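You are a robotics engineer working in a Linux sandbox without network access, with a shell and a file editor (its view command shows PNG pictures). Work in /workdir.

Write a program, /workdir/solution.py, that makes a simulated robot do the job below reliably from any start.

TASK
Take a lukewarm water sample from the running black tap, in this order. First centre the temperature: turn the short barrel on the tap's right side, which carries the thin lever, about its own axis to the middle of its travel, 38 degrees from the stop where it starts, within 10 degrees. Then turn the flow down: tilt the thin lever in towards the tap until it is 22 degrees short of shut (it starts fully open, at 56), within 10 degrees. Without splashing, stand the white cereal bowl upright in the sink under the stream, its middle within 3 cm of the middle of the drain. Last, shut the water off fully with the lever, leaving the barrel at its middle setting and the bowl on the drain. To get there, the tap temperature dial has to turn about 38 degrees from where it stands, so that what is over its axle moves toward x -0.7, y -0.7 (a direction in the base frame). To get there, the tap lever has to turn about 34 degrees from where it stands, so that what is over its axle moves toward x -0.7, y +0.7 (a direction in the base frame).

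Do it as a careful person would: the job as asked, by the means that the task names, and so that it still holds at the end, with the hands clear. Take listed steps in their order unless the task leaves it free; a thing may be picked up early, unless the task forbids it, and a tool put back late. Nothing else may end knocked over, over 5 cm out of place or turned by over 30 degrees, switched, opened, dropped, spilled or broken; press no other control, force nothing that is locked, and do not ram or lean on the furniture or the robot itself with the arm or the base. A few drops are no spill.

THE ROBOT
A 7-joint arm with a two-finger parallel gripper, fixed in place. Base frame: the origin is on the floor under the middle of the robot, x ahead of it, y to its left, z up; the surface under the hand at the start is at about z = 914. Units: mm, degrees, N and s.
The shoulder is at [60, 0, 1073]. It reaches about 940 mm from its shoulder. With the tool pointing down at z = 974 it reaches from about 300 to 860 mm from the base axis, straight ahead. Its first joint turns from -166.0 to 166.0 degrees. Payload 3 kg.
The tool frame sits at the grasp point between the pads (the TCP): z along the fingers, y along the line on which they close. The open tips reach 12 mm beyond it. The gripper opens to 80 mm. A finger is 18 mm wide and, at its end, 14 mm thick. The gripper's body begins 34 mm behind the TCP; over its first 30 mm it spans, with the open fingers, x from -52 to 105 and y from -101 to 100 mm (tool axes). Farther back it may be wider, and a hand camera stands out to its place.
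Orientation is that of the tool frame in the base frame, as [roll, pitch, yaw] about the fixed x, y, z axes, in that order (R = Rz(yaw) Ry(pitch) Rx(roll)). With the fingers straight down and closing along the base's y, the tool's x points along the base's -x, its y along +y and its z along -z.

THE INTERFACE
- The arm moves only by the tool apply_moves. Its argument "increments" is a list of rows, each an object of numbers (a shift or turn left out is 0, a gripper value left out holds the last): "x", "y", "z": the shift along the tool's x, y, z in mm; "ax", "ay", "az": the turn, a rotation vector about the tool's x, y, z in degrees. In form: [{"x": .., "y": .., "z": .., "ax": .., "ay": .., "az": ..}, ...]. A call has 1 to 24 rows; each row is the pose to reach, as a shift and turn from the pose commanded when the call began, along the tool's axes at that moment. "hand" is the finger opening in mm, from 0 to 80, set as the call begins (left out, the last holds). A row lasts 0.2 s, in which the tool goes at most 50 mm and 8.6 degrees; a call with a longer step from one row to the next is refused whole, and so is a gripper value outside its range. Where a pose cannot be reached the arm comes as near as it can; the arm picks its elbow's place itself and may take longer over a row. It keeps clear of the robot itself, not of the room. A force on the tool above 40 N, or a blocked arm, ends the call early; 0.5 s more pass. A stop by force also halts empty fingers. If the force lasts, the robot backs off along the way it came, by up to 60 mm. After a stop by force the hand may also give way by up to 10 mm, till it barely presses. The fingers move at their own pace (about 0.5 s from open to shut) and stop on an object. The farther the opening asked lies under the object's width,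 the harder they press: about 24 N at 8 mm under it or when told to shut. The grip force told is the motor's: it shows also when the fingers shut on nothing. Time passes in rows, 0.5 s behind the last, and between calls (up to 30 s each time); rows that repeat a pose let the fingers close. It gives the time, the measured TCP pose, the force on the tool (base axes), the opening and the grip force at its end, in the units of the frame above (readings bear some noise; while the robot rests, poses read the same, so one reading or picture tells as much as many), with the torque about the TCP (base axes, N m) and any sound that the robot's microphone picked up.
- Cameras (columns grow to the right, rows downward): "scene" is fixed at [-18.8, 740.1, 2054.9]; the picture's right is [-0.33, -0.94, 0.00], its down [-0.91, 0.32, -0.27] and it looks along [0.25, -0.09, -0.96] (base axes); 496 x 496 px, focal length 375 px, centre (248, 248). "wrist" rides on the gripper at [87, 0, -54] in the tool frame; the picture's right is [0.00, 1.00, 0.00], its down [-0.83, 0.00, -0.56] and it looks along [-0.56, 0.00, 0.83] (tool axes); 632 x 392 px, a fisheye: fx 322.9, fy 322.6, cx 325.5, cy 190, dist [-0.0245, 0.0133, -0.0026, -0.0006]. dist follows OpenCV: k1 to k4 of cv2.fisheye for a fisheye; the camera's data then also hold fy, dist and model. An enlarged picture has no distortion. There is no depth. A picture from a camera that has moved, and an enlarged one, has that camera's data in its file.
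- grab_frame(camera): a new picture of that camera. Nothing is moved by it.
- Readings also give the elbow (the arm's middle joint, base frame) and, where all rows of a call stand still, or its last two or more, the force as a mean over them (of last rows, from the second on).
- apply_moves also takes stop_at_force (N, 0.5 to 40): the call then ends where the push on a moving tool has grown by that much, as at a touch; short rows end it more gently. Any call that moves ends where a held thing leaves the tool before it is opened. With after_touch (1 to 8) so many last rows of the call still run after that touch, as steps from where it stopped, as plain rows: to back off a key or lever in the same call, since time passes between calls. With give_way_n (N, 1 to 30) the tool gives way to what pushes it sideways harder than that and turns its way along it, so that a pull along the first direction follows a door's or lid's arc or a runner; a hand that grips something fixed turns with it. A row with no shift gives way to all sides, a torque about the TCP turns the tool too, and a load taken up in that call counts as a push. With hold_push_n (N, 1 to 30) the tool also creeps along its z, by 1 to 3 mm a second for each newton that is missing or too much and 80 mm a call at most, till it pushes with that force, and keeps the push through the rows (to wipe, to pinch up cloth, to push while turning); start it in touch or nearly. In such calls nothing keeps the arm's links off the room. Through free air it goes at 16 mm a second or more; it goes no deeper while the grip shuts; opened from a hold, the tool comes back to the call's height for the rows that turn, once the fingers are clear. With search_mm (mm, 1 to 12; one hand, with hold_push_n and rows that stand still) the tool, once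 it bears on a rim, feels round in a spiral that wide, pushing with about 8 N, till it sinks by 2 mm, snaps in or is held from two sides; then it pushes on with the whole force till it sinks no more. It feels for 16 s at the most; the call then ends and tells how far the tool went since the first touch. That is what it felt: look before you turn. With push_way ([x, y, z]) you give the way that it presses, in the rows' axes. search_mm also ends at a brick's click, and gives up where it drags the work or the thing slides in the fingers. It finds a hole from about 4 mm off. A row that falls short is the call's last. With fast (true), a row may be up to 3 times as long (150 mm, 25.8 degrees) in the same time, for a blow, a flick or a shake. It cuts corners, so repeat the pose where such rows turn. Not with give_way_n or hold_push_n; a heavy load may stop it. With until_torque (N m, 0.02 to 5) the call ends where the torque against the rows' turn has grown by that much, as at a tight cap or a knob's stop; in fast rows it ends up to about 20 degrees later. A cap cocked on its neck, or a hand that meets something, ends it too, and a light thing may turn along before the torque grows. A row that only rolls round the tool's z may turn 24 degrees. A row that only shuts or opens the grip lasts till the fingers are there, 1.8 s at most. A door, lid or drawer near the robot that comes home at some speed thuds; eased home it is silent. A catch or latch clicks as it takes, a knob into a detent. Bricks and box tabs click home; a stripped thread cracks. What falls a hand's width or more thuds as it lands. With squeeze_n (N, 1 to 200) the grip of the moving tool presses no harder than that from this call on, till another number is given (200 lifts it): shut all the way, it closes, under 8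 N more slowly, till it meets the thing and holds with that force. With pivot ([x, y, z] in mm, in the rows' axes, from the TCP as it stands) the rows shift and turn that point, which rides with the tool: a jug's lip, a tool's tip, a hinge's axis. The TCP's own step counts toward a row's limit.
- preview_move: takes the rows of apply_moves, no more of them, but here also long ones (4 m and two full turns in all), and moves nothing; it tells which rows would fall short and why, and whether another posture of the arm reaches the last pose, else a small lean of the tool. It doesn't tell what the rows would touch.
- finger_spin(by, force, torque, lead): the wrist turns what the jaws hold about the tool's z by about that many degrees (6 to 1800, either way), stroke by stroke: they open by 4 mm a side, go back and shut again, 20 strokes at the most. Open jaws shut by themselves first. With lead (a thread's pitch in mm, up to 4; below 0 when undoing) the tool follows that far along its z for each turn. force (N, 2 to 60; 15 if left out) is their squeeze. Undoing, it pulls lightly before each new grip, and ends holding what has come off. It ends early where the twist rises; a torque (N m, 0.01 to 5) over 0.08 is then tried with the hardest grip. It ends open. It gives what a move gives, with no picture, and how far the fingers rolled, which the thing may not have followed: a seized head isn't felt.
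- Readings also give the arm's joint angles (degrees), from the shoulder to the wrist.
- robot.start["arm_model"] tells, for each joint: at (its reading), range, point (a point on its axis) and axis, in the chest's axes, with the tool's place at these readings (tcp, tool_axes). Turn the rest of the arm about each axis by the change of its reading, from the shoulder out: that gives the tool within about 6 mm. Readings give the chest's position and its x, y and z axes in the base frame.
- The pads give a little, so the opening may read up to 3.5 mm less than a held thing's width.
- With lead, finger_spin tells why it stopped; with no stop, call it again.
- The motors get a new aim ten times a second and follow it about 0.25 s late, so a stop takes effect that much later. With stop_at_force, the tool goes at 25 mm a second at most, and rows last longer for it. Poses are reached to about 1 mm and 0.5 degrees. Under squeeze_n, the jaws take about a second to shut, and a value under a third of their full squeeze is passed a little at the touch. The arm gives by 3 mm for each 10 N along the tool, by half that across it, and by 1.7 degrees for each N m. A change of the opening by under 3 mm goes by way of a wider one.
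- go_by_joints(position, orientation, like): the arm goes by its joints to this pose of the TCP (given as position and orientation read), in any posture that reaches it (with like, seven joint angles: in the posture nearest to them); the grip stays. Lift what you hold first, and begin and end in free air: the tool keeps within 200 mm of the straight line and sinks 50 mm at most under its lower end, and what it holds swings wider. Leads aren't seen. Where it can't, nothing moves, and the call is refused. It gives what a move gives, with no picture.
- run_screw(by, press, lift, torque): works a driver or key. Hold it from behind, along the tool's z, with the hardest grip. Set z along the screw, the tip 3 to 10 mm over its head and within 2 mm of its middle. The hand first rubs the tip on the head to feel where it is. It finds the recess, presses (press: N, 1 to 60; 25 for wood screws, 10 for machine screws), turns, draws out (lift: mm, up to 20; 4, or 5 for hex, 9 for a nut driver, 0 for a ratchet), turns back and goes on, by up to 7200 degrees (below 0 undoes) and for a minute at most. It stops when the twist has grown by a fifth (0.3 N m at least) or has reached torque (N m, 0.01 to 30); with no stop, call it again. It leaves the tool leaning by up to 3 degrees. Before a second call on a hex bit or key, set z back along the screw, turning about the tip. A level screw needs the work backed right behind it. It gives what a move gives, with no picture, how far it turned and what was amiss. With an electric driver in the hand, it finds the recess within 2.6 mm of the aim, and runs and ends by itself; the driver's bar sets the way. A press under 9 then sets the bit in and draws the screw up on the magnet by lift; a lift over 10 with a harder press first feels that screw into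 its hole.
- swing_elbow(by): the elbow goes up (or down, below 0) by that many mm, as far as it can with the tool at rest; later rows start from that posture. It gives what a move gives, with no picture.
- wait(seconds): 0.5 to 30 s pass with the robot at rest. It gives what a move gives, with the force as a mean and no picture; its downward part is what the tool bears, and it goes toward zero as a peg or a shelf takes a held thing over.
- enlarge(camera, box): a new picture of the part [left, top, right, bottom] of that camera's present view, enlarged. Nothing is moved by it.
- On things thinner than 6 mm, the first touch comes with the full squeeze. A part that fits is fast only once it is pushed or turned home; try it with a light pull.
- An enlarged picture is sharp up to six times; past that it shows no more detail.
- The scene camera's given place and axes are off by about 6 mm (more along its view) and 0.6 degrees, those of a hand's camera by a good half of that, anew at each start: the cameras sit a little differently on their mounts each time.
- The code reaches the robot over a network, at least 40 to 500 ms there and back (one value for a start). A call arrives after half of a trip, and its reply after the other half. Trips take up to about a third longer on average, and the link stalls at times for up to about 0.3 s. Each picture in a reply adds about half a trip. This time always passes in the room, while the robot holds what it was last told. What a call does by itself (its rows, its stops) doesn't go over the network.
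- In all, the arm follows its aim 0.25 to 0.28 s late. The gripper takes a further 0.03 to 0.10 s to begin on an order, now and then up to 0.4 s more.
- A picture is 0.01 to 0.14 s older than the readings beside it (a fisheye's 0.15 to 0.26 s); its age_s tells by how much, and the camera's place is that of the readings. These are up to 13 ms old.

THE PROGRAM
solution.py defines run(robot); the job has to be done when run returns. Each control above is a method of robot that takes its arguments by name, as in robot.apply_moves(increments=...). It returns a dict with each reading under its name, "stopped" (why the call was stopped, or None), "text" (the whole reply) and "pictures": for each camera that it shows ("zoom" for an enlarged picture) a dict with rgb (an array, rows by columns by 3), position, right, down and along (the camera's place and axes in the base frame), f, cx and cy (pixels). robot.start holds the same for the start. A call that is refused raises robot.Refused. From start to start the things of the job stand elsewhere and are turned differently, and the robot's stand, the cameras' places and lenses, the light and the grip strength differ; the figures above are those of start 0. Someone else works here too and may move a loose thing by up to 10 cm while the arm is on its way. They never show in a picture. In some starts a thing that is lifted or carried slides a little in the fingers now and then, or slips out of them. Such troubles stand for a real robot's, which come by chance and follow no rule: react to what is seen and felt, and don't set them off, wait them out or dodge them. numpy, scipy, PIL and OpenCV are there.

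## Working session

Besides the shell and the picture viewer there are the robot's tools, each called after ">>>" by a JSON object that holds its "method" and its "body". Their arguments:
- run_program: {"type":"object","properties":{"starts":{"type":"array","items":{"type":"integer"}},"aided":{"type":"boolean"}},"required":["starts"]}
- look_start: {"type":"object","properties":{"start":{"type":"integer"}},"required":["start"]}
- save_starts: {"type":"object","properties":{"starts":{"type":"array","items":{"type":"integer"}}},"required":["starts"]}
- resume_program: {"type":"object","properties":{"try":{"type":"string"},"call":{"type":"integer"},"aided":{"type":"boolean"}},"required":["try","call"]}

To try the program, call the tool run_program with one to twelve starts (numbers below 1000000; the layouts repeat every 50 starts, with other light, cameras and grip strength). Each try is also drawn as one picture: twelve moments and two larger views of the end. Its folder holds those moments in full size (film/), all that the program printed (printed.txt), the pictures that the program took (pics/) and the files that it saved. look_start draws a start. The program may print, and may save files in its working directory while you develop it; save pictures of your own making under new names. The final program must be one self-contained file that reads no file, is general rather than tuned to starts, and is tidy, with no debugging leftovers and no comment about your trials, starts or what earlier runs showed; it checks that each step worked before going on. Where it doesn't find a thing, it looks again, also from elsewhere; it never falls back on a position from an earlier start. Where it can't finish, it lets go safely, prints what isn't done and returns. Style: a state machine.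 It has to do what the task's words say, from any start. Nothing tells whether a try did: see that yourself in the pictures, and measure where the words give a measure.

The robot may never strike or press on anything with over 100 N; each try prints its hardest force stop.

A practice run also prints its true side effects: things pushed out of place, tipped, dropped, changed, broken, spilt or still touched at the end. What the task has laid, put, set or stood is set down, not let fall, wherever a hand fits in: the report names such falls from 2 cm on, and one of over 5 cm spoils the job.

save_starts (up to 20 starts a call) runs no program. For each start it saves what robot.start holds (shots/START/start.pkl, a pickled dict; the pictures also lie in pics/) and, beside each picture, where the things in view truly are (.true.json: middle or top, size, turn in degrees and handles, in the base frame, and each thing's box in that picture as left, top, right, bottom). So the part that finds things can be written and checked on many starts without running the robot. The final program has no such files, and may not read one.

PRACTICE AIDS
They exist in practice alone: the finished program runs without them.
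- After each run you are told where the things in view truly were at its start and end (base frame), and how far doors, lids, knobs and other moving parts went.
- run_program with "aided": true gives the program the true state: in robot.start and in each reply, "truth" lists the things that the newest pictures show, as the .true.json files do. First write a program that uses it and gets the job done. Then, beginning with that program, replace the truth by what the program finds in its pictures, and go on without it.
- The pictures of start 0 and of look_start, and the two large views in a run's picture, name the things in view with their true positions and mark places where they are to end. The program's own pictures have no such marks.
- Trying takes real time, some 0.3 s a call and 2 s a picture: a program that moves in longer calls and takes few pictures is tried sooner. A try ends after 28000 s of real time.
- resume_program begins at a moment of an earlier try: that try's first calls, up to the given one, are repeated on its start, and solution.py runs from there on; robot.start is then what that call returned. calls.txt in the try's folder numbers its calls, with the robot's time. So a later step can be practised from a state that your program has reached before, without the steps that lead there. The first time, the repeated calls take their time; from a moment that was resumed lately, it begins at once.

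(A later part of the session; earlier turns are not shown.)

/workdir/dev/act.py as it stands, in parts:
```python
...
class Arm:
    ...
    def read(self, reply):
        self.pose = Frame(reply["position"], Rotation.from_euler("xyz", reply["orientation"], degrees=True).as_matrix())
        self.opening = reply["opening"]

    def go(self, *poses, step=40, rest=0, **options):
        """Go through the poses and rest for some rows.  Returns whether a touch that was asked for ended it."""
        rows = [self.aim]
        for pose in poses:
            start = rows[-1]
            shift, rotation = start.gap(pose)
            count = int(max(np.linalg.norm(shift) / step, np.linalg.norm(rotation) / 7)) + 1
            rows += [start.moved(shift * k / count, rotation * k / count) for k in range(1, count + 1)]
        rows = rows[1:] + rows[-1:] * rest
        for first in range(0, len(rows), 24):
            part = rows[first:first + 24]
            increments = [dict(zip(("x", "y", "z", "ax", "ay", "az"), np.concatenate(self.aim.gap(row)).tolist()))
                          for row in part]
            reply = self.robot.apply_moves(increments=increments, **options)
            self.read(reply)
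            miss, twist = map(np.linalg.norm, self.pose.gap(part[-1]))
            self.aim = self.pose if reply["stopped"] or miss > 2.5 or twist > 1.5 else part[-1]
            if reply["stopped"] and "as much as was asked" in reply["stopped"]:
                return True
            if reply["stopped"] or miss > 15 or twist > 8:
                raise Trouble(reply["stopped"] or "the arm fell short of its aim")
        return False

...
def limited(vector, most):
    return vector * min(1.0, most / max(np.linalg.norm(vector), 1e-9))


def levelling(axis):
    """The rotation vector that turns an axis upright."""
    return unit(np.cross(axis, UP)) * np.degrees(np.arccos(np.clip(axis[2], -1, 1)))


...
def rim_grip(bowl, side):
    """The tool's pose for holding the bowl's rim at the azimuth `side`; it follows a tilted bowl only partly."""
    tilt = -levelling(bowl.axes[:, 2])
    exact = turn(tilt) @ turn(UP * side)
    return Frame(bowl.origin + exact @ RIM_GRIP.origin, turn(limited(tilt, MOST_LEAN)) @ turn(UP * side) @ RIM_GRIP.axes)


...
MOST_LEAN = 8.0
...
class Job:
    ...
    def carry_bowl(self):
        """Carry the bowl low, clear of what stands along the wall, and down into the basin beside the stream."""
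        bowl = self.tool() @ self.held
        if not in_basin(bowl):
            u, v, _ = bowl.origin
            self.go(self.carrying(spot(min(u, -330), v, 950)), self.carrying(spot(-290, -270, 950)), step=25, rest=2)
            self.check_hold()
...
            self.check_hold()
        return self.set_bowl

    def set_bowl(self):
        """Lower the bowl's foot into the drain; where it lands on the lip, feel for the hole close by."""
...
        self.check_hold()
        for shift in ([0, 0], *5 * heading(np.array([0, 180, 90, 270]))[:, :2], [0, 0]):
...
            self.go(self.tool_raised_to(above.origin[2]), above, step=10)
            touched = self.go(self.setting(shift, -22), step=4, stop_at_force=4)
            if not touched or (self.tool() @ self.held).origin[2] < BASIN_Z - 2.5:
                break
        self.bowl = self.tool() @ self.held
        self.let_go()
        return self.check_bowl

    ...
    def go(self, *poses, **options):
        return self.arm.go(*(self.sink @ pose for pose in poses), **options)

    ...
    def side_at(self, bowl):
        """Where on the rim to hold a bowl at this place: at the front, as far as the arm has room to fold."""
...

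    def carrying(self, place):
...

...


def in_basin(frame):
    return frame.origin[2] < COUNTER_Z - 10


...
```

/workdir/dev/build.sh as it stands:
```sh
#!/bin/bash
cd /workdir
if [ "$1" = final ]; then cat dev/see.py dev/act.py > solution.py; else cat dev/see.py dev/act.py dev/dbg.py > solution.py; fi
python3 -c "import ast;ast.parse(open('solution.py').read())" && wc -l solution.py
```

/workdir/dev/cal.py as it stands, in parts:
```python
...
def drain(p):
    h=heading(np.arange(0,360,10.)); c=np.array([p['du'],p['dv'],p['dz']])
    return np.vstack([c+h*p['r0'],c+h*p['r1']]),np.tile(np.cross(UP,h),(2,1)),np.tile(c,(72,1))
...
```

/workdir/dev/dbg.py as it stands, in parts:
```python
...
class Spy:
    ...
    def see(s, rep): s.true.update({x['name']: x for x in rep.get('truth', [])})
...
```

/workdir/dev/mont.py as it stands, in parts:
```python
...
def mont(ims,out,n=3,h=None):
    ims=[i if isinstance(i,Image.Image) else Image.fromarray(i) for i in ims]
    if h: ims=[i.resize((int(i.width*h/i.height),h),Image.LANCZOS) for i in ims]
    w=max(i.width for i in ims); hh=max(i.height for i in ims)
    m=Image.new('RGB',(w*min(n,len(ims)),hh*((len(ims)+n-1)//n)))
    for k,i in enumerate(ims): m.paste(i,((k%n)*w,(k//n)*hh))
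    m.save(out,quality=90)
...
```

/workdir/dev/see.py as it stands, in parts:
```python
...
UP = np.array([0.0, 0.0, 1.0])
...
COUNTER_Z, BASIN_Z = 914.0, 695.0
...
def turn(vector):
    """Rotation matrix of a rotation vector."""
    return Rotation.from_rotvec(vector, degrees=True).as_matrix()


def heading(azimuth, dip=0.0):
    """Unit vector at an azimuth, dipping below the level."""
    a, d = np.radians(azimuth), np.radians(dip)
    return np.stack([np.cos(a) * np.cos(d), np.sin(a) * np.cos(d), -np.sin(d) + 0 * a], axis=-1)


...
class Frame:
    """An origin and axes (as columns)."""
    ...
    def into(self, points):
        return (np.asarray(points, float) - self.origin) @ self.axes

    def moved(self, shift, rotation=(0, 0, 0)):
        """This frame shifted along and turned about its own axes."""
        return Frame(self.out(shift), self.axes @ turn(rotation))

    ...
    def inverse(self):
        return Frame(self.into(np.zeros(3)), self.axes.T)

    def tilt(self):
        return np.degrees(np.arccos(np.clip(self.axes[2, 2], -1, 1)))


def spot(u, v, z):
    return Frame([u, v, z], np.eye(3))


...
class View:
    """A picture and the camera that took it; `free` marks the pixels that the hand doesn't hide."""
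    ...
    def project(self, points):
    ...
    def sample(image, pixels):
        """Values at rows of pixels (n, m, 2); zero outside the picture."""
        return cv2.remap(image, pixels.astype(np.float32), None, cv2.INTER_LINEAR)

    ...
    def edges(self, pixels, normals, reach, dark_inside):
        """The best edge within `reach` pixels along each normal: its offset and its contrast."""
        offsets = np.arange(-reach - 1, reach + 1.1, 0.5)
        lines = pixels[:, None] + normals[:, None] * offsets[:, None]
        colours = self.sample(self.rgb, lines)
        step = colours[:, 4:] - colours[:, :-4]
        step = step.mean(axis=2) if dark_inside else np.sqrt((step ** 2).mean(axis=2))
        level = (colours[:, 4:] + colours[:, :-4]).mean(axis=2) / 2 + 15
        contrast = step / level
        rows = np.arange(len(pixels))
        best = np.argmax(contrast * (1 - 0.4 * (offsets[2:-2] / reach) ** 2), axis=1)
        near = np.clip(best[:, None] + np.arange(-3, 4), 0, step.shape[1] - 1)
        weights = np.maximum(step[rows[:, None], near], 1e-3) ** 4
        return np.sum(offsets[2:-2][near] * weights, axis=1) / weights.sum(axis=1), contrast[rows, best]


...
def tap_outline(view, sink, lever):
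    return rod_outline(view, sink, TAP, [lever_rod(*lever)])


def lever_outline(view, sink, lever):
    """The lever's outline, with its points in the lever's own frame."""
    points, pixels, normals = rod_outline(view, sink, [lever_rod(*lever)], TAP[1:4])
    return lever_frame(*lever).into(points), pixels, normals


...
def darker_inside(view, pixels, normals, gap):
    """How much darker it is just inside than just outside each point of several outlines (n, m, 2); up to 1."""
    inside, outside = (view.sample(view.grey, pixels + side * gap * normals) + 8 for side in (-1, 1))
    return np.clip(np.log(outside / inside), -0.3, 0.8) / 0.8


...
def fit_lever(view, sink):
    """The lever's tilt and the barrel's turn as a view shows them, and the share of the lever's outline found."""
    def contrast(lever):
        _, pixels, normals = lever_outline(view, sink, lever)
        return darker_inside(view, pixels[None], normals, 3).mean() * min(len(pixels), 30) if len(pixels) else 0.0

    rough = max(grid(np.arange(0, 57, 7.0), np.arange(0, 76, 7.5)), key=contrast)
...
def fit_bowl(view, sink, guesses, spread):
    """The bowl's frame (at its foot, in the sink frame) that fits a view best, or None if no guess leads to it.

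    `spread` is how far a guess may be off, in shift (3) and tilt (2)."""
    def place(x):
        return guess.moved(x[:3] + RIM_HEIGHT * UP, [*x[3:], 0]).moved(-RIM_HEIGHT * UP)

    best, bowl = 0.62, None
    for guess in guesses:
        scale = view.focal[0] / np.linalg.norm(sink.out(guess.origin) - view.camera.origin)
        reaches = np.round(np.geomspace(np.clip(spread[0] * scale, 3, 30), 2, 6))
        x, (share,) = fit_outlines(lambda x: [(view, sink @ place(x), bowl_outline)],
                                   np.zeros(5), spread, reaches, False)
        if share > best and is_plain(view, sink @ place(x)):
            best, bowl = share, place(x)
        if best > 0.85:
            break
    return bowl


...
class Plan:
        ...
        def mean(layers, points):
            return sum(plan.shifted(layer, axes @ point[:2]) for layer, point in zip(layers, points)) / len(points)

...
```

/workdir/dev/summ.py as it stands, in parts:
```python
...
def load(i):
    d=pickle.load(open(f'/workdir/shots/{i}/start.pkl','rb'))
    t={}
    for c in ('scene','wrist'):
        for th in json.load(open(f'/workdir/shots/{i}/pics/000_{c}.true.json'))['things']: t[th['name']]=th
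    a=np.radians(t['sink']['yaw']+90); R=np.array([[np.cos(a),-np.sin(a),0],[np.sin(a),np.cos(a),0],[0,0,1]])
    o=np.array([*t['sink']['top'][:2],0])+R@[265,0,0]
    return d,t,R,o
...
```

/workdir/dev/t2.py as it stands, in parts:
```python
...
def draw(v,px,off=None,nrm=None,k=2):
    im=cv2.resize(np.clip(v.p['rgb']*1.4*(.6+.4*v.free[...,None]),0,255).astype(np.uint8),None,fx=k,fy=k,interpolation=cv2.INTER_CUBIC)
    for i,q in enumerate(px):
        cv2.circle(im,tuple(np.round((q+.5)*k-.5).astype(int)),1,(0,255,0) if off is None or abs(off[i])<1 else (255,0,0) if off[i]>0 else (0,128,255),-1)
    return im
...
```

```bash
cd /workdir; python3 - <<'E'
s=open('dev/act.py').read()
a=s.index('    def carrying(self, place):'); b=s.index('def in_basin')
s=s[:a]+'''    def carrying(self, place):
        """The tool's pose for an upright bowl at this place."""
        return rim_grip(place, self.side_at(place))

    def setting(self, shift, height):
        """The tool's pose that puts the foot of the bowl, as it sits in the hand, over the drain."""
        place = spot(*self.drain + shift, BASIN_Z + height)
        axes = self.carrying(place).axes
        axes = turn(limited(levelling(axes @ self.held.axes[:, 2]), MOST_LEAN)) @ axes
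        return Frame(place.origin - axes @ self.held.origin, axes)


'''+s[b:]
s=s.replace('''        self.go(self.carrying(spot(*self.drain, BASIN_Z + 20)), step=25, rest=2)
''','''        self.go(self.carrying(spot(*self.drain, BASIN_Z + 50)), self.setting([0, 0], 20), step=25, rest=2)
''')
s=s.replace('''above = self.carrying(spot(*self.drain + shift, BASIN_Z + 10))''','above = self.setting(shift, 10)')
s=s.replace('''self.go(self.carrying(spot(*self.drain + shift, BASIN_Z - 22)), step=4''','self.go(self.setting(shift, -22), step=4')
s=s.replace('''self.go(self.carrying(spot(-270, -110, 840)), self.carrying(spot(-265, self.drain[1], 780)), step=25, rest=1)''','''self.go(self.carrying(spot(-255, -130, 860)), self.carrying(spot(-258, -20, 790)), step=25, rest=2)''')
s=s.replace('''self.carrying(spot(-310, -270, 950)), step=25, rest=1)''','''self.carrying(spot(-290, -270, 950)), step=25, rest=2)''')
s=s.replace('''"stop_at_force" in options and "force" in reply["stopped"]''','''"as much as was asked" in reply["stopped"]''')
open('dev/act.py','w').write(s)
E
dev/build.sh
```

```text
948 solution.py
```

>>> {"method": "run_program", "body": {"starts": [5,3], "aided": true}}

```text
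start 5: the program ran to its end; ended at 134 s after 63 calls; force stops 0; side effects: none; picture: runs/017_start5/film.png
truly, at the start (base frame, mm): tap temperature dial middle [755.0, 585.0, 975.0], turned to 0.0 degrees (shut 0.0, open 75.0); tap lever middle [755.0, 555.0, 1003.0], turned to 56.0 degrees (shut 0.0, open 56.0); cereal bowl middle [312.0, 32.0, 948.0], turned -1.0 degrees; sink top [490.0, 650.0, 695.0], turned -90.0 degrees; sprayer trigger middle [731.0, 331.0, 1032.0], slid to -0.0 (shut 0.0, open 5.0)
truly, at the end (base frame, mm): tap temperature dial middle [755.0, 585.0, 975.0], turned to 36.9 degrees (shut 0.0, open 75.0); tap lever middle [729.0, 583.0, 1009.0], turned to 0.3 degrees (shut 0.0, open 56.0); cereal bowl middle [592.0, 648.0, 719.0], turned 106.0 degrees; sink top [490.0, 650.0, 695.0], turned -90.0 degrees; sprayer trigger middle [731.0, 331.0, 1032.0], slid to -0.0 (shut 0.0, open 5.0); side sprayer middle [768.0, 339.0, 999.0], turned -90.0 degrees; flip lid middle [773.0, 118.0, 1085.0], turned to 112.0 degrees (shut 0.0, open 125.0); hand-written notice middle [830.0, 628.0, 1157.0], turned -90.0 degrees; dish soap bottle middle [757.0, 118.0, 992.0], turned -90.0 degrees
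truly, parts that move: tap temperature dial turns from 0 (shut) to 75 (open) degrees: 0 at the start, 0 to 36.9 on the way, 36.9 at the end; tap lever turns from 0 (shut) to 56 (open) degrees: 56 at the start, 0.3 to 56 on the way, 0.3 at the end; sprayer trigger slides from 0 (shut) to 5 (open) mm: -0 at the start, -0 to -0 on the way, -0 at the end; flip lid turns from 0 (shut) to 125 (open) degrees: 112 at the start, 112 to 112 on the way, 112 at the end; soap pump slides from 0 (shut) to 14 (open) mm: -0 at the start, -0 to -0 on the way, -0 at the end; sash window slides from 0 (shut) to 380 (open) mm: -0 at the start, -0 to -0 on the way, -0 at the end
, -22]  
    mv t101.8 8 {'stop_at_force': 4} [-232.9   -5.3  738.2] F [-0.4  0.2 -4.7] T [-1.3 37.   1. ] op 11.2 q [66, 77, -16, 47, -8, 55, -21] stopped in row 6: the force on the tool changed by as much as was asked; the commanded pose now lies on the row's line, as far along as the tool got 
    mv t103.4 3 {'hand': 36} [-231.8   -4.9  738.3] F [0.7 0.  0.6] T [ 0. -1. -2.] op 36.5 q [66, 77, -16, 46, -8, 55, -21]  
    mv t104.5 2 {} [-249.     2.4  783.9] F [-0.4 -0.4 -1.7] T [-1. -7.  0.] op 36.5 q [68, 69, -16, 54, -8, 55, -20]  
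Step: check_bowl
    mv t106.2 5 {} [-301.5   -6.4  873.3] F [-1.   0.4 -0.3] T [1. 0. 0.] op 36.5 q [73, 52, -15, 72, -10, 57, -20]  
    pic 18 wrist TRUE [23.6, 35.8] (array([-163.1,   -4.2,  718.8]), 1) True
       fit_bowl ((array([-163.4,   -4. ,  720.7]), 'foot', array([-162.9,   -3.2,  686.7]), 'lean', array([-0.8, -1.3])), [0.83, 0.78, 0.84, 0.77, 0.77, 0.72, 0.76])
The bowl is 1 mm off the drain and leans 2 degrees.
Step: shut_off
    mv t111.0 15 {} [-295.4 -247.4 1150. ] F [-0.3  0.5  0.5] T [ 1.  0. -2.] op 36.5 q [72, -12, -24, 128, -24, 40, 39]  
    mv t115.1 13 {'hand': 30} [ -56.1 -105.4 1048.8] F [ 0.4 -0.6  0.3] T [2. 0. 0.] op 30.5 q [51, 40, -13, 80, -4, 20, -52]  
    mv t117.6 5 {'stop_at_force': 8} [ -32.5  -86.9 1019.8] F [ 0.6 -0.8 -0.1] T [1. 1. 3.] op 30.5 q [49, 48, -11, 70, -3, 21, -53]  
    mv t119.9 4 {'hand': 0, 'squeeze_n': 15} [ -33.5  -86.8 1019.5] F [-1.9 -1.7  0.1] T [-9.1 11.9 -3. ] op 11.2 q [49, 48, -11, 70, -3, 21, -53]  
    mv t123.0 12 {'stop_at_force': 14} [ -34.9  -63.8 1022. ] F [-3.5  0.8 -1.7] T [-5.1 16.  -4. ] op 11.3 q [50, 52, -12, 63, -2, 25, -48] stopped in row 12: the force on the tool changed by as much as was asked; the commanded pose now lies on the row's line, as far along as the tool got 
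    mv t125.7 3 {'hand': 30} [ -34.6  -65.2 1020.9] F [-0.1  0.6 -0.7] T [-1. -1. -2.] op 30.0 q [50, 52, -13, 64, -3, 24, -48]  
    mv t127.8 3 {} [-104.1 -105.1 1111.1] F [ 0.1 -0.2  1.1] T [-3.  1.  0.] op 30.0 q [56, 29, -16, 89, -8, 22, -45]  
    mv t131.9 13 {'hand': 80} [-198.4 -141.7 1047.2] F [-0.   0.3  0.2] T [ 4. -5.  0.] op 80.0 q [85, 23, -41, 110, -3, 21, 30]  
    pic 19 wrist TRUE [0.3, 36.9] (array([-163.1,   -4.2,  718.8]), 1) True
       fit_lever (array([ 1.1, 36.7]), [1.0])
The lever is at 1.1 and the barrel at 36.7 degrees.
    mv t134.1 5 {} [-301.9 -248.2 1148.5] F [ 0.2  0.2 -0.5] T [-4. -2. -3.] op 80.0 q [95, -17, -44, 128, -35, 43, 47]  
Done.

start 3: the program ran to its end; ended at 132 s after 63 calls; force stops 0; side effects: none; picture: runs/017_start3/film.png
truly, at the start (base frame, mm): tap temperature dial middle [805.0, 435.0, 975.0], turned to 0.0 degrees (shut 0.0, open 75.0); tap lever middle [805.0, 405.0, 1003.0], turned to 56.0 degrees (shut 0.0, open 56.0); cereal bowl middle [538.0, -136.0, 948.0], turned -7.0 degrees; sink top [540.0, 500.0, 695.0], turned -90.0 degrees; sprayer trigger middle [781.0, 181.0, 1032.0], slid to -0.0 (shut 0.0, open 5.0); flip lid middle [686.0, -32.0, 1085.0], turned to 112.0 degrees (shut 0.0, open 125.0); side sprayer middle [817.0, 189.0, 999.0], turned -90.0 degrees; dish soap bottle middle [670.0, -32.0, 992.0], turned -90.0 degrees
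truly, at the end (base frame, mm): tap temperature dial middle [805.0, 435.0, 975.0], turned to 38.1 degrees (shut 0.0, open 75.0); tap lever middle [778.0, 433.0, 1009.0], turned to 0.4 degrees (shut 0.0, open 56.0); cereal bowl middle [641.0, 498.0, 719.0], turned -17.0 degrees; sink top [540.0, 500.0, 695.0], turned -90.0 degrees; sprayer trigger middle [781.0, 181.0, 1032.0], slid to -0.0 (shut 0.0, open 5.0); side sprayer middle [817.0, 189.0, 999.0], turned -90.0 degrees; flip lid middle [686.0, -32.0, 1085.0], turned to 112.0 degrees (shut 0.0, open 125.0); dish soap bottle middle [670.0, -32.0, 992.0], turned -90.0 degrees; hand-written notice middle [880.0, 479.0, 1157.0], turned -90.0 degrees
truly, parts that move: tap temperature dial turns from 0 (shut) to 75 (open) degrees: 0 at the start, 0 to 44 on the way, 38.1 at the end; tap lever turns from 0 (shut) to 56 (open) degrees: 56 at the start, 0.4 to 56 on the way, 0.4 at the end; sprayer trigger slides from 0 (shut) to 5 (open) mm: -0 at the start, -0 to -0 on the way, -0 at the end; flip lid turns from 0 (shut) to 125 (open) degrees: 112 at the start, 112 to 112 on the way, 112 at the end; soap pump slides from 0 (shut) to 14 (open) mm: -0 at the start, -0 to -0 on the way, -0 at the end; sash window slides from 0 (shut) to 380 (open) mm: -0 at the start, -0 to -0 on the way, -0 at the end
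9, 59, -26, 83, 7, 40, -32]  
    mv t103.5 9 {'stop_at_force': 4} [-236.4    6.4  740.4] F [ 2.3  0.2 -4.9] T [ 1.8 25.   3. ] op 10.0 q [68, 61, -25, 82, 7, 39, -31] stopped in row 8: the force on the tool changed by as much as was asked; the commanded pose now lies on the row's line, as far along as the tool got 
    mv t105.0 3 {'hand': 36} [-237.2    6.3  740.4] F [ 0.2 -0.7  0. ] T [ 1. -1. -1.] op 35.7 q [68, 61, -25, 82, 7, 39, -31]  
    mv t106.1 2 {} [-249.4   14.4  788.1] F [-0.3 -0.2 -0.3] T [-3. -1. -2.] op 35.7 q [70, 55, -26, 86, 5, 42, -31]  
Step: check_bowl
    mv t107.8 5 {} [-299.    -1.5  870.9] F [-0.1 -0.1  0.9] T [-2. -0. -1.] op 35.7 q [80, 40, -32, 102, 0, 41, -30]  
    pic 18 wrist TRUE [19.0, 37.6] (array([-166.2,   -4.1,  719.8]), 2) True
       fit_bowl ((array([-165.9,   -5.1,  721.8]), 'foot', array([-167. ,   -4.9,  687.9]), 'lean', array([ 1.9, -0.4])), [0.88])
The bowl is 2 mm off the drain and leans 2 degrees.
Step: shut_off
    mv t111.7 13 {} [-299.  -250.  1149.4] F [ 0.2 -0.4 -0.1] T [ 0. -2. -6.] op 35.7 q [75, -29, -42, 137, -35, 41, 30]  
    mv t115.0 12 {'hand': 30} [ -64.7  -98.6 1046.1] F [-0.1  0.6 -0.2] T [-1. -3. -1.] op 29.8 q [57, 35, -29, 94, 39, 16, -86]  
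    mv t117.5 5 {'stop_at_force': 8} [ -38.3  -83.4 1012.5] F [ 1.3 -0.9  0.3] T [ 5. -3. -1.] op 29.8 q [53, 42, -26, 85, 40, 17, -85]  
    mv t120.3 4 {'hand': 0, 'squeeze_n': 15} [ -37.9  -84.1 1013.4] F [3.5 1.  2.6] T [  6.1 -19.   -5. ] op 12.2 q [53, 42, -26, 86, 40, 16, -85]  
    mv t123.3 12 {'stop_at_force': 14} [ -35.3  -66.2 1018.9] F [ 2.  -0.3  1.1] T [ -2.9 -15.   -1. ] op 11.1 q [53, 44, -26, 82, 37, 18, -86] stopped in row 12: the force on the tool changed by as much as was asked; the commanded pose now lies on the row's line, as far along as the tool got 
    mv t124.8 3 {'hand': 30} [ -37.3  -65.4 1018.9] F [-0.7 -0.1  0.3] T [-4. -0. -3.] op 30.1 q [53, 44, -26, 83, 37, 17, -87]  
    mv t126.3 4 {} [-107.3 -106.  1107.9] F [-0.8  0.9 -0.1] T [-1. -2. -7.] op 30.1 q [64, 23, -34, 103, 28, 17, -83]  
    mv t129.7 13 {'hand': 80} [-201.7 -141.3 1050. ] F [ 0.1 -0.1  0.8] T [-2. -1.  5.] op 80.0 q [101, 23, -68, 122, 34, 18, -10]  
    pic 19 wrist TRUE [0.4, 38.1] (array([-166.2,   -4.1,  719.8]), 2) True
       fit_lever (array([ 1.4, 37.9]), [1.0])
The lever is at 1.4 and the barrel at 37.9 degrees.
    mv t132.1 5 {} [-300.5 -251.8 1151.7] F [ 0.2  0.2 -0.7] T [ 2. -2.  2.] op 80.0 q [150, 38, -127, 137, 44, 46, -27]  
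Done.
```

```bash
cd /workdir; cat > dev/show.sh <<'E'
#!/bin/bash
sed -e 's/array(//g; s/\])/]/g; s/; the commanded pose.*//; s/the force on the tool changed by as much as was asked/TOUCH/; s/  */ /g; s/np.float64//g' "$@"
E
chmod +x dev/show.sh; dev/show.sh runs/017_start3/printed.txt | head -128
```

```text
Step: find_sink
 pic 1 scene
 find_sink (1.13, [ 3., 4., 0., -3.])
Step: measure_tap
 mv t8.2 8 {'hand': 80} [-420.3 -300.4 1230.3] F [ 0.1 -0.2 -0.4] T [ 0.1 -2. 0. ] op 79.9 q [35, -45, 1, 142, -1, 61, 4] 
 pic 2 wrist TRUE [56.0, 0.0] ([-236.1, -653.3, 948. ], 0) True
 pic 3 wrist TRUE [56.0, 0.0] ([-236.1, -653.3, 948. ], 0) True
 snap_to_tap ([-9.4, -1. , 0. , 1. ], 0.77, 0.78)
 fit_tap ([ 6.9, 8. , -0.3, -0.6], [ 1.8, -3.1, 3. , -0.5, -0.1, -0.3], 0.85, '')
 mv t13.4 16 {} [ -87.2 -157. 1122.2] F [-0.2 0.2 -0.7] T [-1. 1. 2.] op 79.9 q [32, 18, -4, 104, 6, 16, -101] 
 pic 4 wrist TRUE [56.0, 0.0] ([-266.8, -646.9, 948.3], 0) True
 fit_tap ([ 2.1, 0.7, -1.2, -0.6], [ 2.7, -2.7, 2.8, -0.2, -0.5, -0.1], 0.87, '')
 mv t18.1 17 {} [-200.4 -139.8 1050.2] F [ 1.2 0.4 -0.2] T [3. 0. 0.] op 79.9 q [74, 11, -40, 124, -3, 14, 17] 
 pic 5 wrist TRUE [56.0, 0.0] ([-262.9, -639.3, 949.2], 0) True
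 fit_tap ([ 2.3, 0.9, -0.8, -0.4], [ 2.4, -2.6, 2.4, -0.2, -0.5, -0.1], 0.86, '')
Step: centre_dial
 mv t20.2 3 {'hand': 80} [-200. -140.2 1049.8] F [-1. -0.7 -0.3] T [-2. -4. 0.] op 79.9 q [73, 11, -40, 124, -2, 14, 17] 
 pic 6 wrist TRUE [56.0, 0.0] ([-264.6, -638.9, 948.8], 0) True
 fit_lever ([56.2, 5.5], [0.98]
The lever is at 56.2 and the barrel at 5.5 degrees.
 mv t24.9 17 {'hand': 30} [ -29.2 -122.8 1045. ] F [-0.7 -0.2 0.7] T [ 3. -1. 1.] op 30.1 q [28, 34, 0, 91, 6, 14, -99] 
 mv t27.5 5 {'stop_at_force': 8} [ -3.9 -108. 1010.5] F [0.3 0.4 0. ] T [-2. 3. 0.] op 30.1 q [28, 42, 0, 82, 5, 14, -98] 
 mv t30.4 4 {'hand': 0, 'squeeze_n': 15} [ -3.7 -107.4 1011.7] F [1. 3.2 3.7] T [-21. 0.8 11. ] op 11.0 q [28, 42, 0, 82, 5, 14, -98] 
 mv t33.5 12 {} [ -23. -108.1 1004. ] F [-1.3 0.2 2.8] T [-12. 3.9 5. ] op 11.0 q [34, 40, -5, 88, 13, 11, -77] 
 mv t35.0 3 {'hand': 30} [ -22. -108.1 1004. ] F [-0.2 0.3 -1. ] T [ 3. 3. -1.] op 30.3 q [33, 40, -4, 87, 13, 11, -78] 
 mv t36.4 3 {} [ -91.7 -147.7 1092. ] F [ 0.2 0.4 -1.5] T [ 3. -3. 1.] op 30.3 q [38, 19, -10, 107, 13, 13, -78] 
Step: centre_dial
 mv t39.7 13 {'hand': 80} [-200.9 -140.4 1049.5] F [-0.2 -1.1 -0.3] T [-1. -2. 0.] op 80.0 q [77, 12, -44, 124, 0, 14, 15] 
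 pic 7 wrist TRUE [56.0, 37.5] ([-264.6, -638.9, 948.8], 0) True
 fit_lever ([57.1, 35.6], [1.0]
The lever is at 57.1 and the barrel at 35.6 degrees.
Step: lower_flow
 mv t41.6 3 {'hand': 80} [-200.8 -140.4 1049.5] F [0.1 0.1 0.1] T [-1. -2. 2.] op 80.0 q [77, 12, -44, 124, 0, 14, 15] 
 pic 8 wrist TRUE [56.0, 37.5] ([-264.6, -638.9, 948.8], 0) True
 fit_lever ([57.1, 35.6], [1.0]
The lever is at 57.1 and the barrel at 35.6 degrees.
 mv t45.9 13 {'hand': 30} [ -47.7 -124.2 1037.5] F [ 0. -0.2 -0.5] T [ 0. -5. 3.] op 32.0 q [35, 32, -6, 96, 13, 11, -80] 
 mv t49.0 5 {'stop_at_force': 8} [ -20.9 -108.2 1004. ] F [ 0.3 -0.2 -0.6] T [3. 0. 5.] op 29.8 q [34, 40, -6, 87, 13, 12, -79] 
 mv t51.7 4 {'hand': 0, 'squeeze_n': 15} [ -21. -108.3 1003.5] F [ 0.3 1. -0.2] T [-11. 3.9 1. ] op 11.3 q [34, 40, -6, 87, 12, 12, -79] 
 mv t54.8 12 {} [ -34.1 -84.1 1017.6] F [-0.7 -3.8 -2.4] T [-9.1 8.9 -3. ] op 11.3 q [38, 39, -8, 86, 12, 13, -74] 
 mv t56.8 3 {'hand': 30} [ -34. -84.1 1017.7] F [ 0.8 -0.3 -0.8] T [ 4. -1. -1.] op 30.0 q [38, 39, -8, 86, 12, 13, -74] 
 mv t58.2 3 {} [-103.9 -121.8 1108.1] F [-0.9 -0.1 0.4] T [-2. 4. 0.] op 30.0 q [41, 19, -11, 106, 8, 14, -71] 
Step: lower_flow
 mv t61.5 13 {'hand': 80} [-200.9 -137.2 1049.6] F [-0. 1. 0.1] T [ 6. 2. -1.] op 79.3 q [77, 12, -44, 124, 0, 14, 15] 
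 pic 9 wrist TRUE [19.0, 37.6] ([-264.6, -638.9, 948.8], 0) True
 fit_lever ([20.7, 45. ], [0.97]
The lever is at 20.7 and the barrel at 45.0 degrees.
Step: find_drain
 mv t66.2 17 {'hand': 80} [-303.3 -5.9 830.9] F [ 0.3 0.5 -0.2] T [-3. -0. 0.] op 79.3 q [74, 41, -24, 103, -6, 37, -25] 
 pic 10 wrist TRUE [19.0, 37.6] ([-264.6, -638.9, 948.8], 0) True
 find_drain ([-165.8, -6.8], 0.038)
Step: find_bowl
 pic 11 scene TRUE [19.0, 37.6] ([-264.6, -638.9, 948.8], 0) True
 fit_bowl (([-266.2, -629.9, 947.9], 'foot', [-266. , -629.8, 913.9], 'lean', [-0.3, -0.2]), [1.0]
Step: reach_bowl
 mv t70.8 14 {} [-300.2 -251.2 1150.5] F [-1.1 -0.1 -0.3] T [ 2. 1. -3.] op 79.3 q [68, -27, -36, 138, -30, 39, 26] 
 mv t74.8 14 {'hand': 40} [-333.8 -630.7 1139.8] F [-0.6 -0.1 0.5] T [-2. 1. -1.] op 39.7 q [51, -61, -51, 142, -57, 74, -63] 
 pic 12 wrist TRUE [19.0, 37.6] ([-264.6, -638.9, 948.8], 0) True
 fit_bowl (([-264.4, -639.6, 950.4], 'foot', [-264.5, -639.3, 916.4], 'lean', [ 0.2, -0.4]), [0.98]
Step: pick_bowl
 mv t77.1 6 {'hand': 40} [-348.4 -631.7 1019. ] F [-0.1 0.2 -0.7] T [-1. -0. -5.] op 39.7 q [48, -61, -64, 155, -72, 62, -58] 
 pic 13 wrist TRUE [19.0, 37.6] ([-264.6, -638.9, 948.8], 0) True
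 fit_bowl (([-264.6, -640.6, 951. ], 'foot', [-264.6, -640.6, 917. ], 'lean', [ 0.1, -0. ]), [0.95]
 mv t78.4 1 {} [-344.3 -634.8 1006.2] F [ 0.2 -0.1 -0.7] T [-2. -0. -1.] op 39.7 q [49, -59, -67, 154, -73, 60, -57] 
 mv t80.7 5 {'stop_at_force': 8} [-332.8 -640.5 968.1] F [-0.6 0.9 -0.3] T [-3. -1. 1.] op 39.7 q [53, -56, -75, 154, -80, 55, -54] 
 mv t82.4 4 {'hand': 0, 'squeeze_n': 200} [-332.7 -640.5 967.4] F [-0.5 -0.8 0.6] T [-1.1 19. -7. ] op 9.9 q [53, -56, -75, 153, -79, 55, -54] 
 mv t84.3 5 {} [-332.8 -640.7 997.2] F [ 1. 0.5 -3.2] T [-1.2 23. -1. ] op 9.9 q [51, -58, -70, 153, -75, 58, -57] 
 pic 14 wrist TRUE [19.0, 37.6] ([-261.6, -642.8, 979.8], 2) True
 fit_bowl (([-263.2, -644.5, 982.8], 'foot', [-262.8, -643.9, 948.8], 'lean', [-0.7, -0.9]), [0.89]
Step: carry_bowl
 mv t90.3 24 {} [-354.7 -246.2 1001.6] F [ 0.5 0.3 -2.9] T [ 7.9 19.1 0. ] op 9.9 q [90, -13, -50, 140, -38, 54, -4] 
 pic 15 wrist TRUE [19.0, 37.6] ([-288.3, -273. , 983.8], 1) True
 fit_bowl (([-290.6, -273.7, 986.8], 'foot', [-290.1, -273.4, 952.8], 'lean', [-0.9, -0.6]), [0.83, 0.65, 0.81, 0.83, 0.83, 0.84, 0.67, 0.21, 0.42, 0.81, 0.09, 0.81, 0.7]
 mv t95.3 14 {} [-325.9 -16.4 841. ] F [-0.5 -1.8 -3.2] T [ 2.8 27. 0. ] op 9.9 q [83, 39, -32, 108, 0, 35, -29] 
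 pic 16 wrist TRUE [19.0, 37.6] ([-255.1, -22.8, 823.8], 1) True
 fit_bowl (([-255.4, -24.2, 825.9], 'foot', [-254.8, -23.8, 791.9], 'lean', [-0.9, -0.6]), [0.83, 0.4, 0.83, 0.8, 0.88]
Step: set_bowl
 mv t98.7 9 {} [-236.1 7.1 766.2] F [ 0.4 -0.1 -4.6] T [ 0.8 26. 1. ] op 10.0 q [70, 59, -27, 83, 6, 42, -31] 
 pic 17 wrist TRUE [19.0, 37.6] ([-166.2, -4.1, 746.8], 0) True
 fit_bowl (([-165. , -6.6, 747.6], 'foot', [-164.6, -7.3, 713.6], 'lean', [-0.8, 1.3]), [0.52, 0.53, 0.71, 0.71, 0.33, 0.58, 0.78, 0.29, 0.7, 0.4, 0.35, 0.34, 0.55]
 mv t101.2 2 {} [-237.3 7. 759.4] F [ 0.5 0.3 -4.4] T [ 4.8 30. 0. ] op 10.0 q [69, 59, -26, 83, 7, 40, -32] 
 mv t103.5 9 {'stop_at_force': 4} [-236.4 6.4 740.4] F [ 2.3 0.2 -4.9] T [ 1.8 25. 3. ] op 10.0 q [68, 61, -25, 82, 7, 39, -31] stopped in row 8: TOUCH
 mv t105.0 3 {'hand': 36} [-237.2 6.3 740.4] F [ 0.2 -0.7 0. ] T [ 1. -1. -1.] op 35.7 q [68, 61, -25, 82, 7, 39, -31] 
 mv t106.1 2 {} [-249.4 14.4 788.1] F [-0.3 -0.2 -0.3] T [-3. -1. -2.] op 35.7 q [70, 55, -26, 86, 5, 42, -31] 
Step: check_bowl
 mv t107.8 5 {} [-299. -1.5 870.9] F [-0.1 -0.1 0.9] T [-2. -0. -1.] op 35.7 q [80, 40, -32, 102, 0, 41, -30] 
 pic 18 wrist TRUE [19.0, 37.6] ([-166.2, -4.1, 719.8], 2) True
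 fit_bowl (([-165.9, -5.1, 721.8], 'foot', [-167. , -4.9, 687.9], 'lean', [ 1.9, -0.4]), [0.88]
The bowl is 2 mm off the drain and leans 2 degrees.
Step: shut_off
 mv t111.7 13 {} [-299. -250. 1149.4] F [ 0.2 -0.4 -0.1] T [ 0. -2. -6.] op 35.7 q [75, -29, -42, 137, -35, 41, 30] 
 mv t115.0 12 {'hand': 30} [ -64.7 -98.6 1046.1] F [-0.1 0.6 -0.2] T [-1. -3. -1.] op 29.8 q [57, 35, -29, 94, 39, 16, -86] 
 mv t117.5 5 {'stop_at_force': 8} [ -38.3 -83.4 1012.5] F [ 1.3 -0.9 0.3] T [ 5. -3. -1.] op 29.8 q [53, 42, -26, 85, 40, 17, -85] 
 mv t120.3 4 {'hand': 0, 'squeeze_n': 15} [ -37.9 -84.1 1013.4] F [3.5 1. 2.6] T [ 6.1 -19. -5. ] op 12.2 q [53, 42, -26, 86, 40, 16, -85] 
 mv t123.3 12 {'stop_at_force': 14} [ -35.3 -66.2 1018.9] F [ 2. -0.3 1.1] T [ -2.9 -15. -1. ] op 11.1 q [53, 44, -26, 82, 37, 18, -86] stopped in row 12: TOUCH
 mv t124.8 3 {'hand': 30} [ -37.3 -65.4 1018.9] F [-0.7 -0.1 0.3] T [-4. -0. -3.] op 30.1 q [53, 44, -26, 83, 37, 17, -87] 
 mv t126.3 4 {} [-107.3 -106. 1107.9] F [-0.8 0.9 -0.1] T [-1. -2. -7.] op 30.1 q [64, 23, -34, 103, 28, 17, -83] 
 mv t129.7 13 {'hand': 80} [-201.7 -141.3 1050. ] F [ 0.1 -0.1 0.8] T [-2. -1. 5.] op 80.0 q [101, 23, -68, 122, 34, 18, -10] 
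 pic 19 wrist TRUE [0.4, 38.1] ([-166.2, -4.1, 719.8], 2) True
 fit_lever ([ 1.4, 37.9], [1.0]
The lever is at 1.4 and the barrel at 37.9 degrees.
 mv t132.1 5 {} [-300.5 -251.8 1151.7] F [ 0.2 0.2 -0.7] T [ 2. -2. 2.] op 80.0 q [150, 38, -127, 137, 44, 46, -27] 
Done.
```

```bash
cd /workdir; dev/show.sh runs/017_start5/printed.txt | grep -v '^ mv' | head -70
```

```text
Step: find_sink
 pic 1 scene
 find_sink (1.3, [13., 6., 0., 0.])
Step: measure_tap
 pic 2 wrist TRUE [56.0, 0.0] ([-456., -624., 948.], 0) True
 pic 3 wrist TRUE [56.0, 0.0] ([-456., -624., 948.], 0) True
 snap_to_tap ([-14.1, -8.1, 0. , 2. ], 0.9, 1.0)
 fit_tap ([ 3.3, 2.1, -0.4, -0.5], [-3.1, 1. , 1.7, -0.7, -0. , 0. ], 0.94, '')
 pic 4 wrist TRUE [56.0, 0.0] ([-441.1, -623.8, 948.4], 0) True
 fit_tap ([-0. , 2.1, -0. , -0.2], [-2.7, 0.6, 0.6, -0.7, 0.1, 0. ], 0.93, '')
 pic 5 wrist TRUE [56.0, 0.0] ([-441. , -621.5, 948. ], 0) True
 fit_tap ([ 0.2, 1. , 0.2, -0.4], [-1.6, 0. , -0.2, -0.7, -0.1, 0.1], 0.95, '')
Step: centre_dial
 pic 6 wrist TRUE [56.0, 0.0] ([-438.8, -622.1, 947.8], 0) True
 fit_lever ([56.2, 2.1], [1.0]
The lever is at 56.2 and the barrel at 2.1 degrees.
Step: centre_dial
 pic 7 wrist TRUE [56.0, 35.8] ([-438.8, -622.1, 947.8], 0) True
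 fit_lever ([57.1, 33.7], [1.0]
The lever is at 57.1 and the barrel at 33.7 degrees.
Step: lower_flow
 pic 8 wrist TRUE [56.0, 35.8] ([-438.8, -622.1, 947.8], 0) True
 fit_lever ([56.9, 34.3], [1.0]
The lever is at 56.9 and the barrel at 34.3 degrees.
Step: lower_flow
 pic 9 wrist TRUE [23.6, 35.8] ([-438.8, -622.1, 947.8], 0) True
 fit_lever ([24.4, 34.9], [1.0]
The lever is at 24.4 and the barrel at 34.9 degrees.
Step: find_drain
 pic 10 wrist TRUE [23.6, 35.8] ([-438.8, -622.1, 947.8], 0) True
 find_drain ([-164. , -4.8], 0.05)
Step: find_bowl
 pic 11 scene TRUE [23.6, 35.8] ([-438.8, -622.1, 947.8], 0) True
 fit_bowl (([-441.8, -619.1, 948.5], 'foot', [-442.2, -619.3, 914.5], 'lean', [0.6, 0.3]), [0.96]
Step: reach_bowl
 pic 12 wrist TRUE [23.6, 35.8] ([-438.8, -622.1, 947.8], 0) True
 fit_bowl (([-441.4, -622.3, 949.1], 'foot', [-441. , -622.9, 915.1], 'lean', [-0.6, 1. ]), [1.0]
Step: pick_bowl
 pic 13 wrist TRUE [23.6, 35.8] ([-438.8, -622.1, 947.8], 0) True
 fit_bowl (([-441.7, -621.7, 949.9], 'foot', [-441.5, -622.2, 915.9], 'lean', [-0.2, 0.8]), [0.99]
 pic 14 wrist TRUE [23.6, 35.8] ([-440.8, -623.1, 976.8], 1) True
 fit_bowl (([-443.4, -621.7, 979.2], 'foot', [-443. , -621.2, 945.2], 'lean', [-0.6, -0.9]), [0.94]
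Step: carry_bowl
 pic 15 wrist TRUE [23.6, 35.8] ([-287.3, -269. , 976.8], 2) True
 fit_bowl (([-289.2, -269.5, 979.6], 'foot', [-290.4, -269.7, 945.6], 'lean', [2. , 0.3]), [0.91]
 pic 16 wrist TRUE [23.6, 35.8] ([-255. , -19.8, 816.8], 2) True
 fit_bowl (([-256.1, -21.1, 819.1], 'foot', [-257.1, -21.4, 785.1], 'lean', [1.6, 0.5]), [0.82, 0.52, 0.82, 0.73, 0.83, 0.92]
Step: set_bowl
 pic 17 wrist TRUE [23.6, 35.8] ([-163.1, -4.2, 745.8], 1) True
 fit_bowl (([-165.6, -5.3, 748.8], 'foot', [-166. , -5.3, 714.8], 'lean', [0.7, 0.2]), [0.84, 0.55, 0.48, 0.88]
Step: check_bowl
 pic 18 wrist TRUE [23.6, 35.8] ([-163.1, -4.2, 718.8], 1) True
 fit_bowl (([-163.4, -4. , 720.7], 'foot', [-162.9, -3.2, 686.7], 'lean', [-0.8, -1.3]), [0.83, 0.78, 0.84, 0.77, 0.77, 0.72, 0.76]
The bowl is 1 mm off the drain and leans 2 degrees.
Step: shut_off
 pic 19 wrist TRUE [0.3, 36.9] ([-163.1, -4.2, 718.8], 1) True
 fit_lever ([ 1.1, 36.7], [1.0]
The lever is at 1.1 and the barrel at 36.7 degrees.
Done.
```

```bash
cd /workdir; cat > dev/t13.py <<'E'
from t2 import *
def lv(run,n):
    p=pickle.load(open(f'runs/{run}/w{n:02d}.pkl','rb')); v=View(p,Frame(p['p'],p['R']) if 'dist' in p else None,p['opening'],p['mount']); v.p=p; v.sink=Frame(*p['sink']) if p['sink'] else None; return v
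if __name__=='__main__':
  out=[]
  for run in ('017_start3','017_start5'):
    for n in (6,7,9,19):
        v=lv(run,n); l,sh=fit_lever(v,v.sink); P,px,nr=lever_outline(v,v.sink,l); c=v.project(v.sink.out([-20,-70,995])).astype(int)
        tr=[v.p['true'][k]['now'] for k in ('tap lever','tap temperature dial')]
        im=draw(v,np.vstack([px,tap_outline(v,v.sink,l)[1]]),k=4); im=np.clip(im*1.3,0,255).astype(np.uint8); out.append(im[4*(c[1]-60):4*(c[1]+60),4*(c[0]-60):4*(c[0]+60)]); print(l,tr)
  mont(out,'dev/a.jpg',4)
E
python3 dev/t13.py
```

```text
[56.16  5.47] [56.0, 0.0]
[57.1  35.59] [56.0, 37.5]
[20.66 44.98] [19.0, 37.6]
[ 1.35 37.93] [0.4, 38.1]
[56.18  2.11] [56.0, 0.0]
[57.07 33.71] [56.0, 35.8]
[24.41 34.87] [23.6, 35.8]
[ 1.13 36.74] [0.3, 36.9]
```

View /workdir/dev/a.jpg

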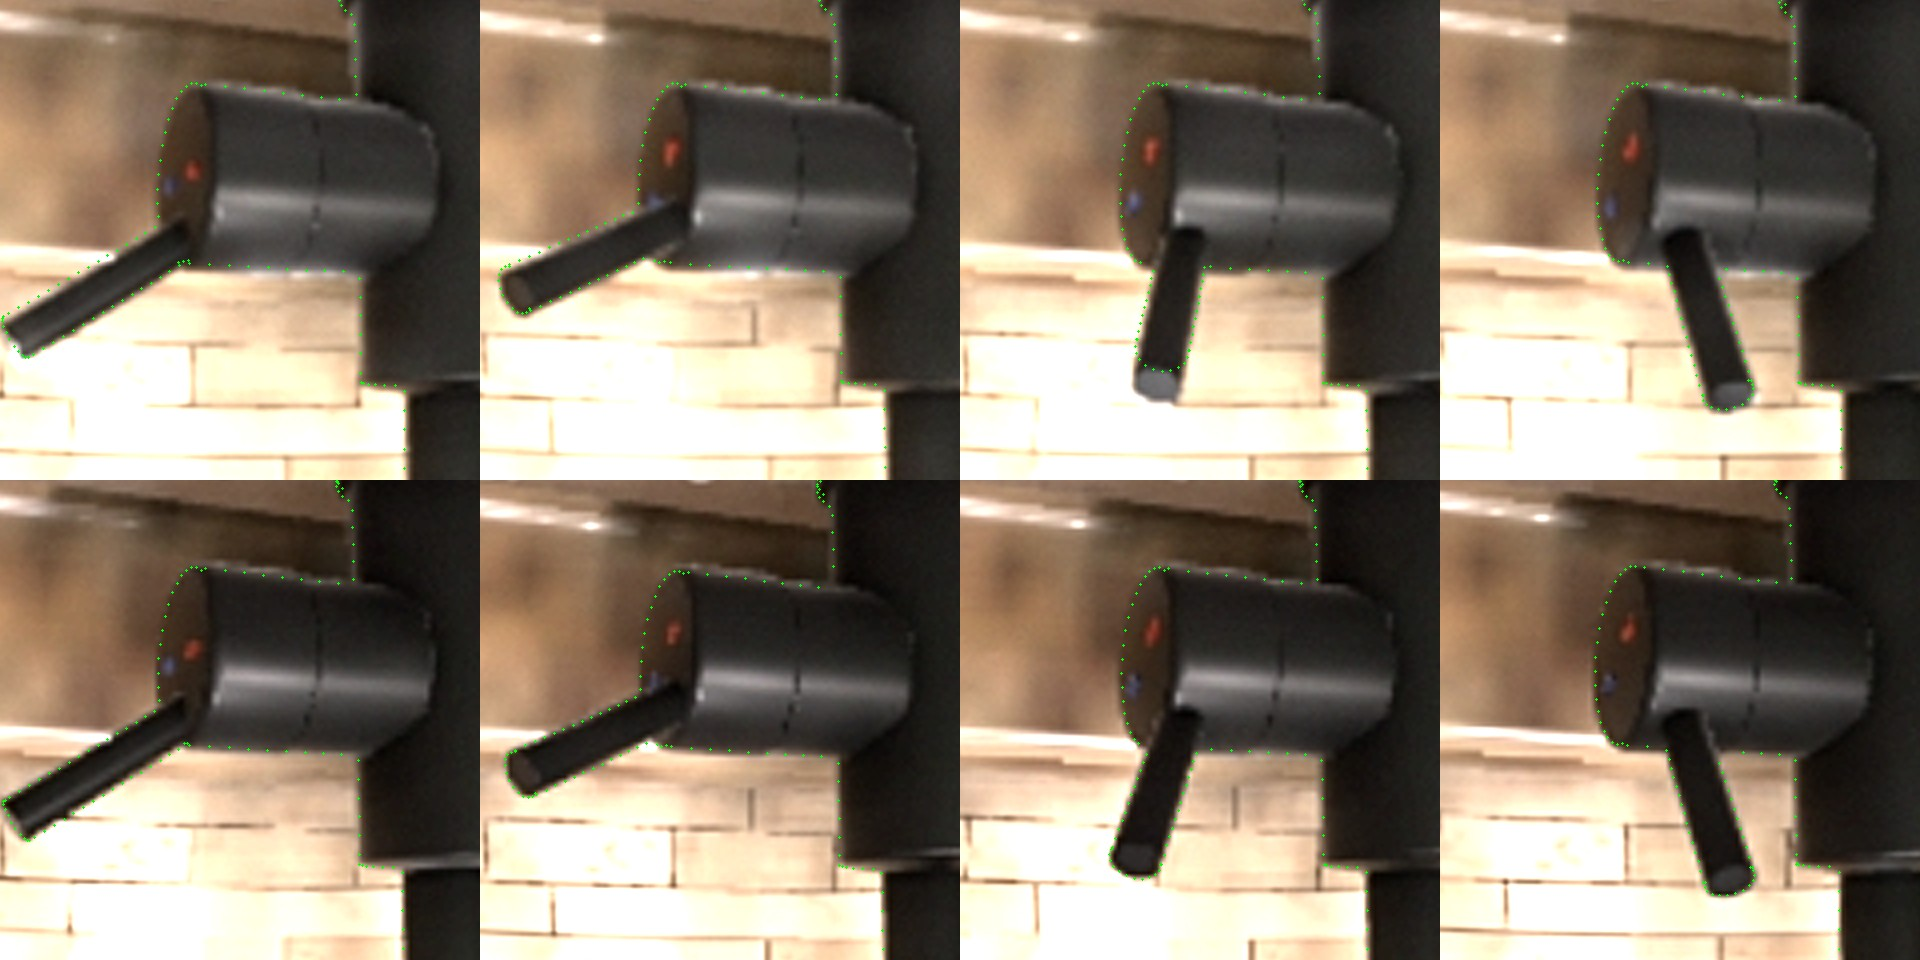

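```bash
cd /workdir; python3 - <<'E'
s=open('dev/see.py').read()
s=s.replace('''        level = (colours[:, 4:] + colours[:, :-4]).mean(axis=2) / 2 + 15
        contrast = step / level
        rows = np.arange(len(pixels))
        best = np.argmax(contrast * (1 - 0.4 * (offsets[2:-2] / reach) ** 2), axis=1)
''','''        contrast = step / ((colours[:, 4:] + colours[:, :-4]).mean(axis=2) / 2 + 15)
        rows = np.arange(len(pixels))
        best = np.argmax(step * (1 - 0.4 * (offsets[2:-2] / reach) ** 2), axis=1)
''')
s=s.replace('''        return darker_inside(view, pixels[None], normals, 3).mean() * min(len(pixels), 30) if len(pixels) else 0.0
''','''        if not len(pixels):
            return 0.0
        inside, outside = view.sample(view.grey, pixels + np.array([-3, 3])[:, None, None] * normals)
        return np.mean(outside - inside) * min(len(pixels), 20)
''')
s=s.replace('''    for guess in guesses:
        scale = view.focal[0] / np.linalg.norm(sink.out(guess.origin) - view.camera.origin)
        reaches = np.round(np.geomspace(np.clip(spread[0] * scale, 3, 30), 2, 6))
''','''    for guess, search in [(guess, 2.5) for guess in guesses[:1]] + [(guess, spread[0]) for guess in guesses]:
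        scale = view.focal[0] / np.linalg.norm(sink.out(guess.origin) - view.camera.origin)
        reaches = np.round(np.geomspace(np.clip(search * scale, 3, 30), 2, 6))
''').replace("if best > 0.85:","if best > 0.8:")
open('dev/see.py','w').write(s)
E
python3 dev/t13.py; cat > dev/t14.py <<'E'
from t13 import *
import see
for run in sys.argv[1:]:
  for f in sorted(glob.glob(f'runs/{run}/w??.pkl')):
    r=f.split('/')[1]; n=int(f[-6:-4]); v=lv(r,n); p=v.p
    if p['held'] is None: continue
    tool=v.sink.inverse()@v.tool; held=Frame(*p['held']); t0=time.time()
    gs=[tool@held]+[tool.moved([0,0,0],w*a)@held for a in (10,22) for w in heading(np.arange(0,360,60))]
    sh=[]; fo=see.fit_outlines
    def fo2(*a): q=fo(*a); sh.append(round(float(q[1][0]),2)); return q
    see.fit_outlines=fo2; b=fit_bowl(v,v.sink,gs,[10]*5); see.fit_outlines=fo
    print(r,n,b and b.out(34*UP)-v.sink.into(p['true']['cereal bowl']['centre']),b and round(b.tilt(),1),p['true']['cereal bowl']['tilt'],sh,round(time.time()-t0,1))
E
python3 dev/t14.py 017_start3 017_start5; dev/build.sh
```

```text
[56.2   5.64] [56.0, 0.0]
[57.13 35.61] [56.0, 37.5]
[19.81 37.39] [19.0, 37.6]
[ 1.33 37.92] [0.4, 38.1]
[56.25  1.39] [56.0, 0.0]
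[57.05 33.94] [56.0, 35.8]
[24.41 34.93] [23.6, 35.8]
[ 1.11 36.75] [0.3, 36.9]
017_start3 14 [-1.65 -1.62  3.03] 1.2 2 [0.89] 0.1
017_start3 15 [-2.53 -0.63  3.22] 0.9 1 [0.83] 0.1
017_start3 16 [-0.36 -1.36  2.22] 1.0 1 [0.83] 0.1
017_start3 17 [ 0.88 -2.29  1.19] 1.3 0 [0.71, 0.71, 0.38, 0.72, 0.69, 0.58, 0.52, 0.78, 0.58, 0.73, 0.42, 0.35, 0.5, 0.65] 0.8
017_start5 14 [-2.71  1.1   2.07] 0.9 1 [0.96] 0.1
017_start5 15 [-2.03 -0.48  2.77] 2.1 2 [0.92] 0.1
017_start5 16 [-1.04 -1.37  2.29] 1.6 2 [0.82] 0.1
017_start5 17 [-1.69 -1.1   2.54] 0.5 1 [0.71, 0.84] 0.2
950 solution.py
```

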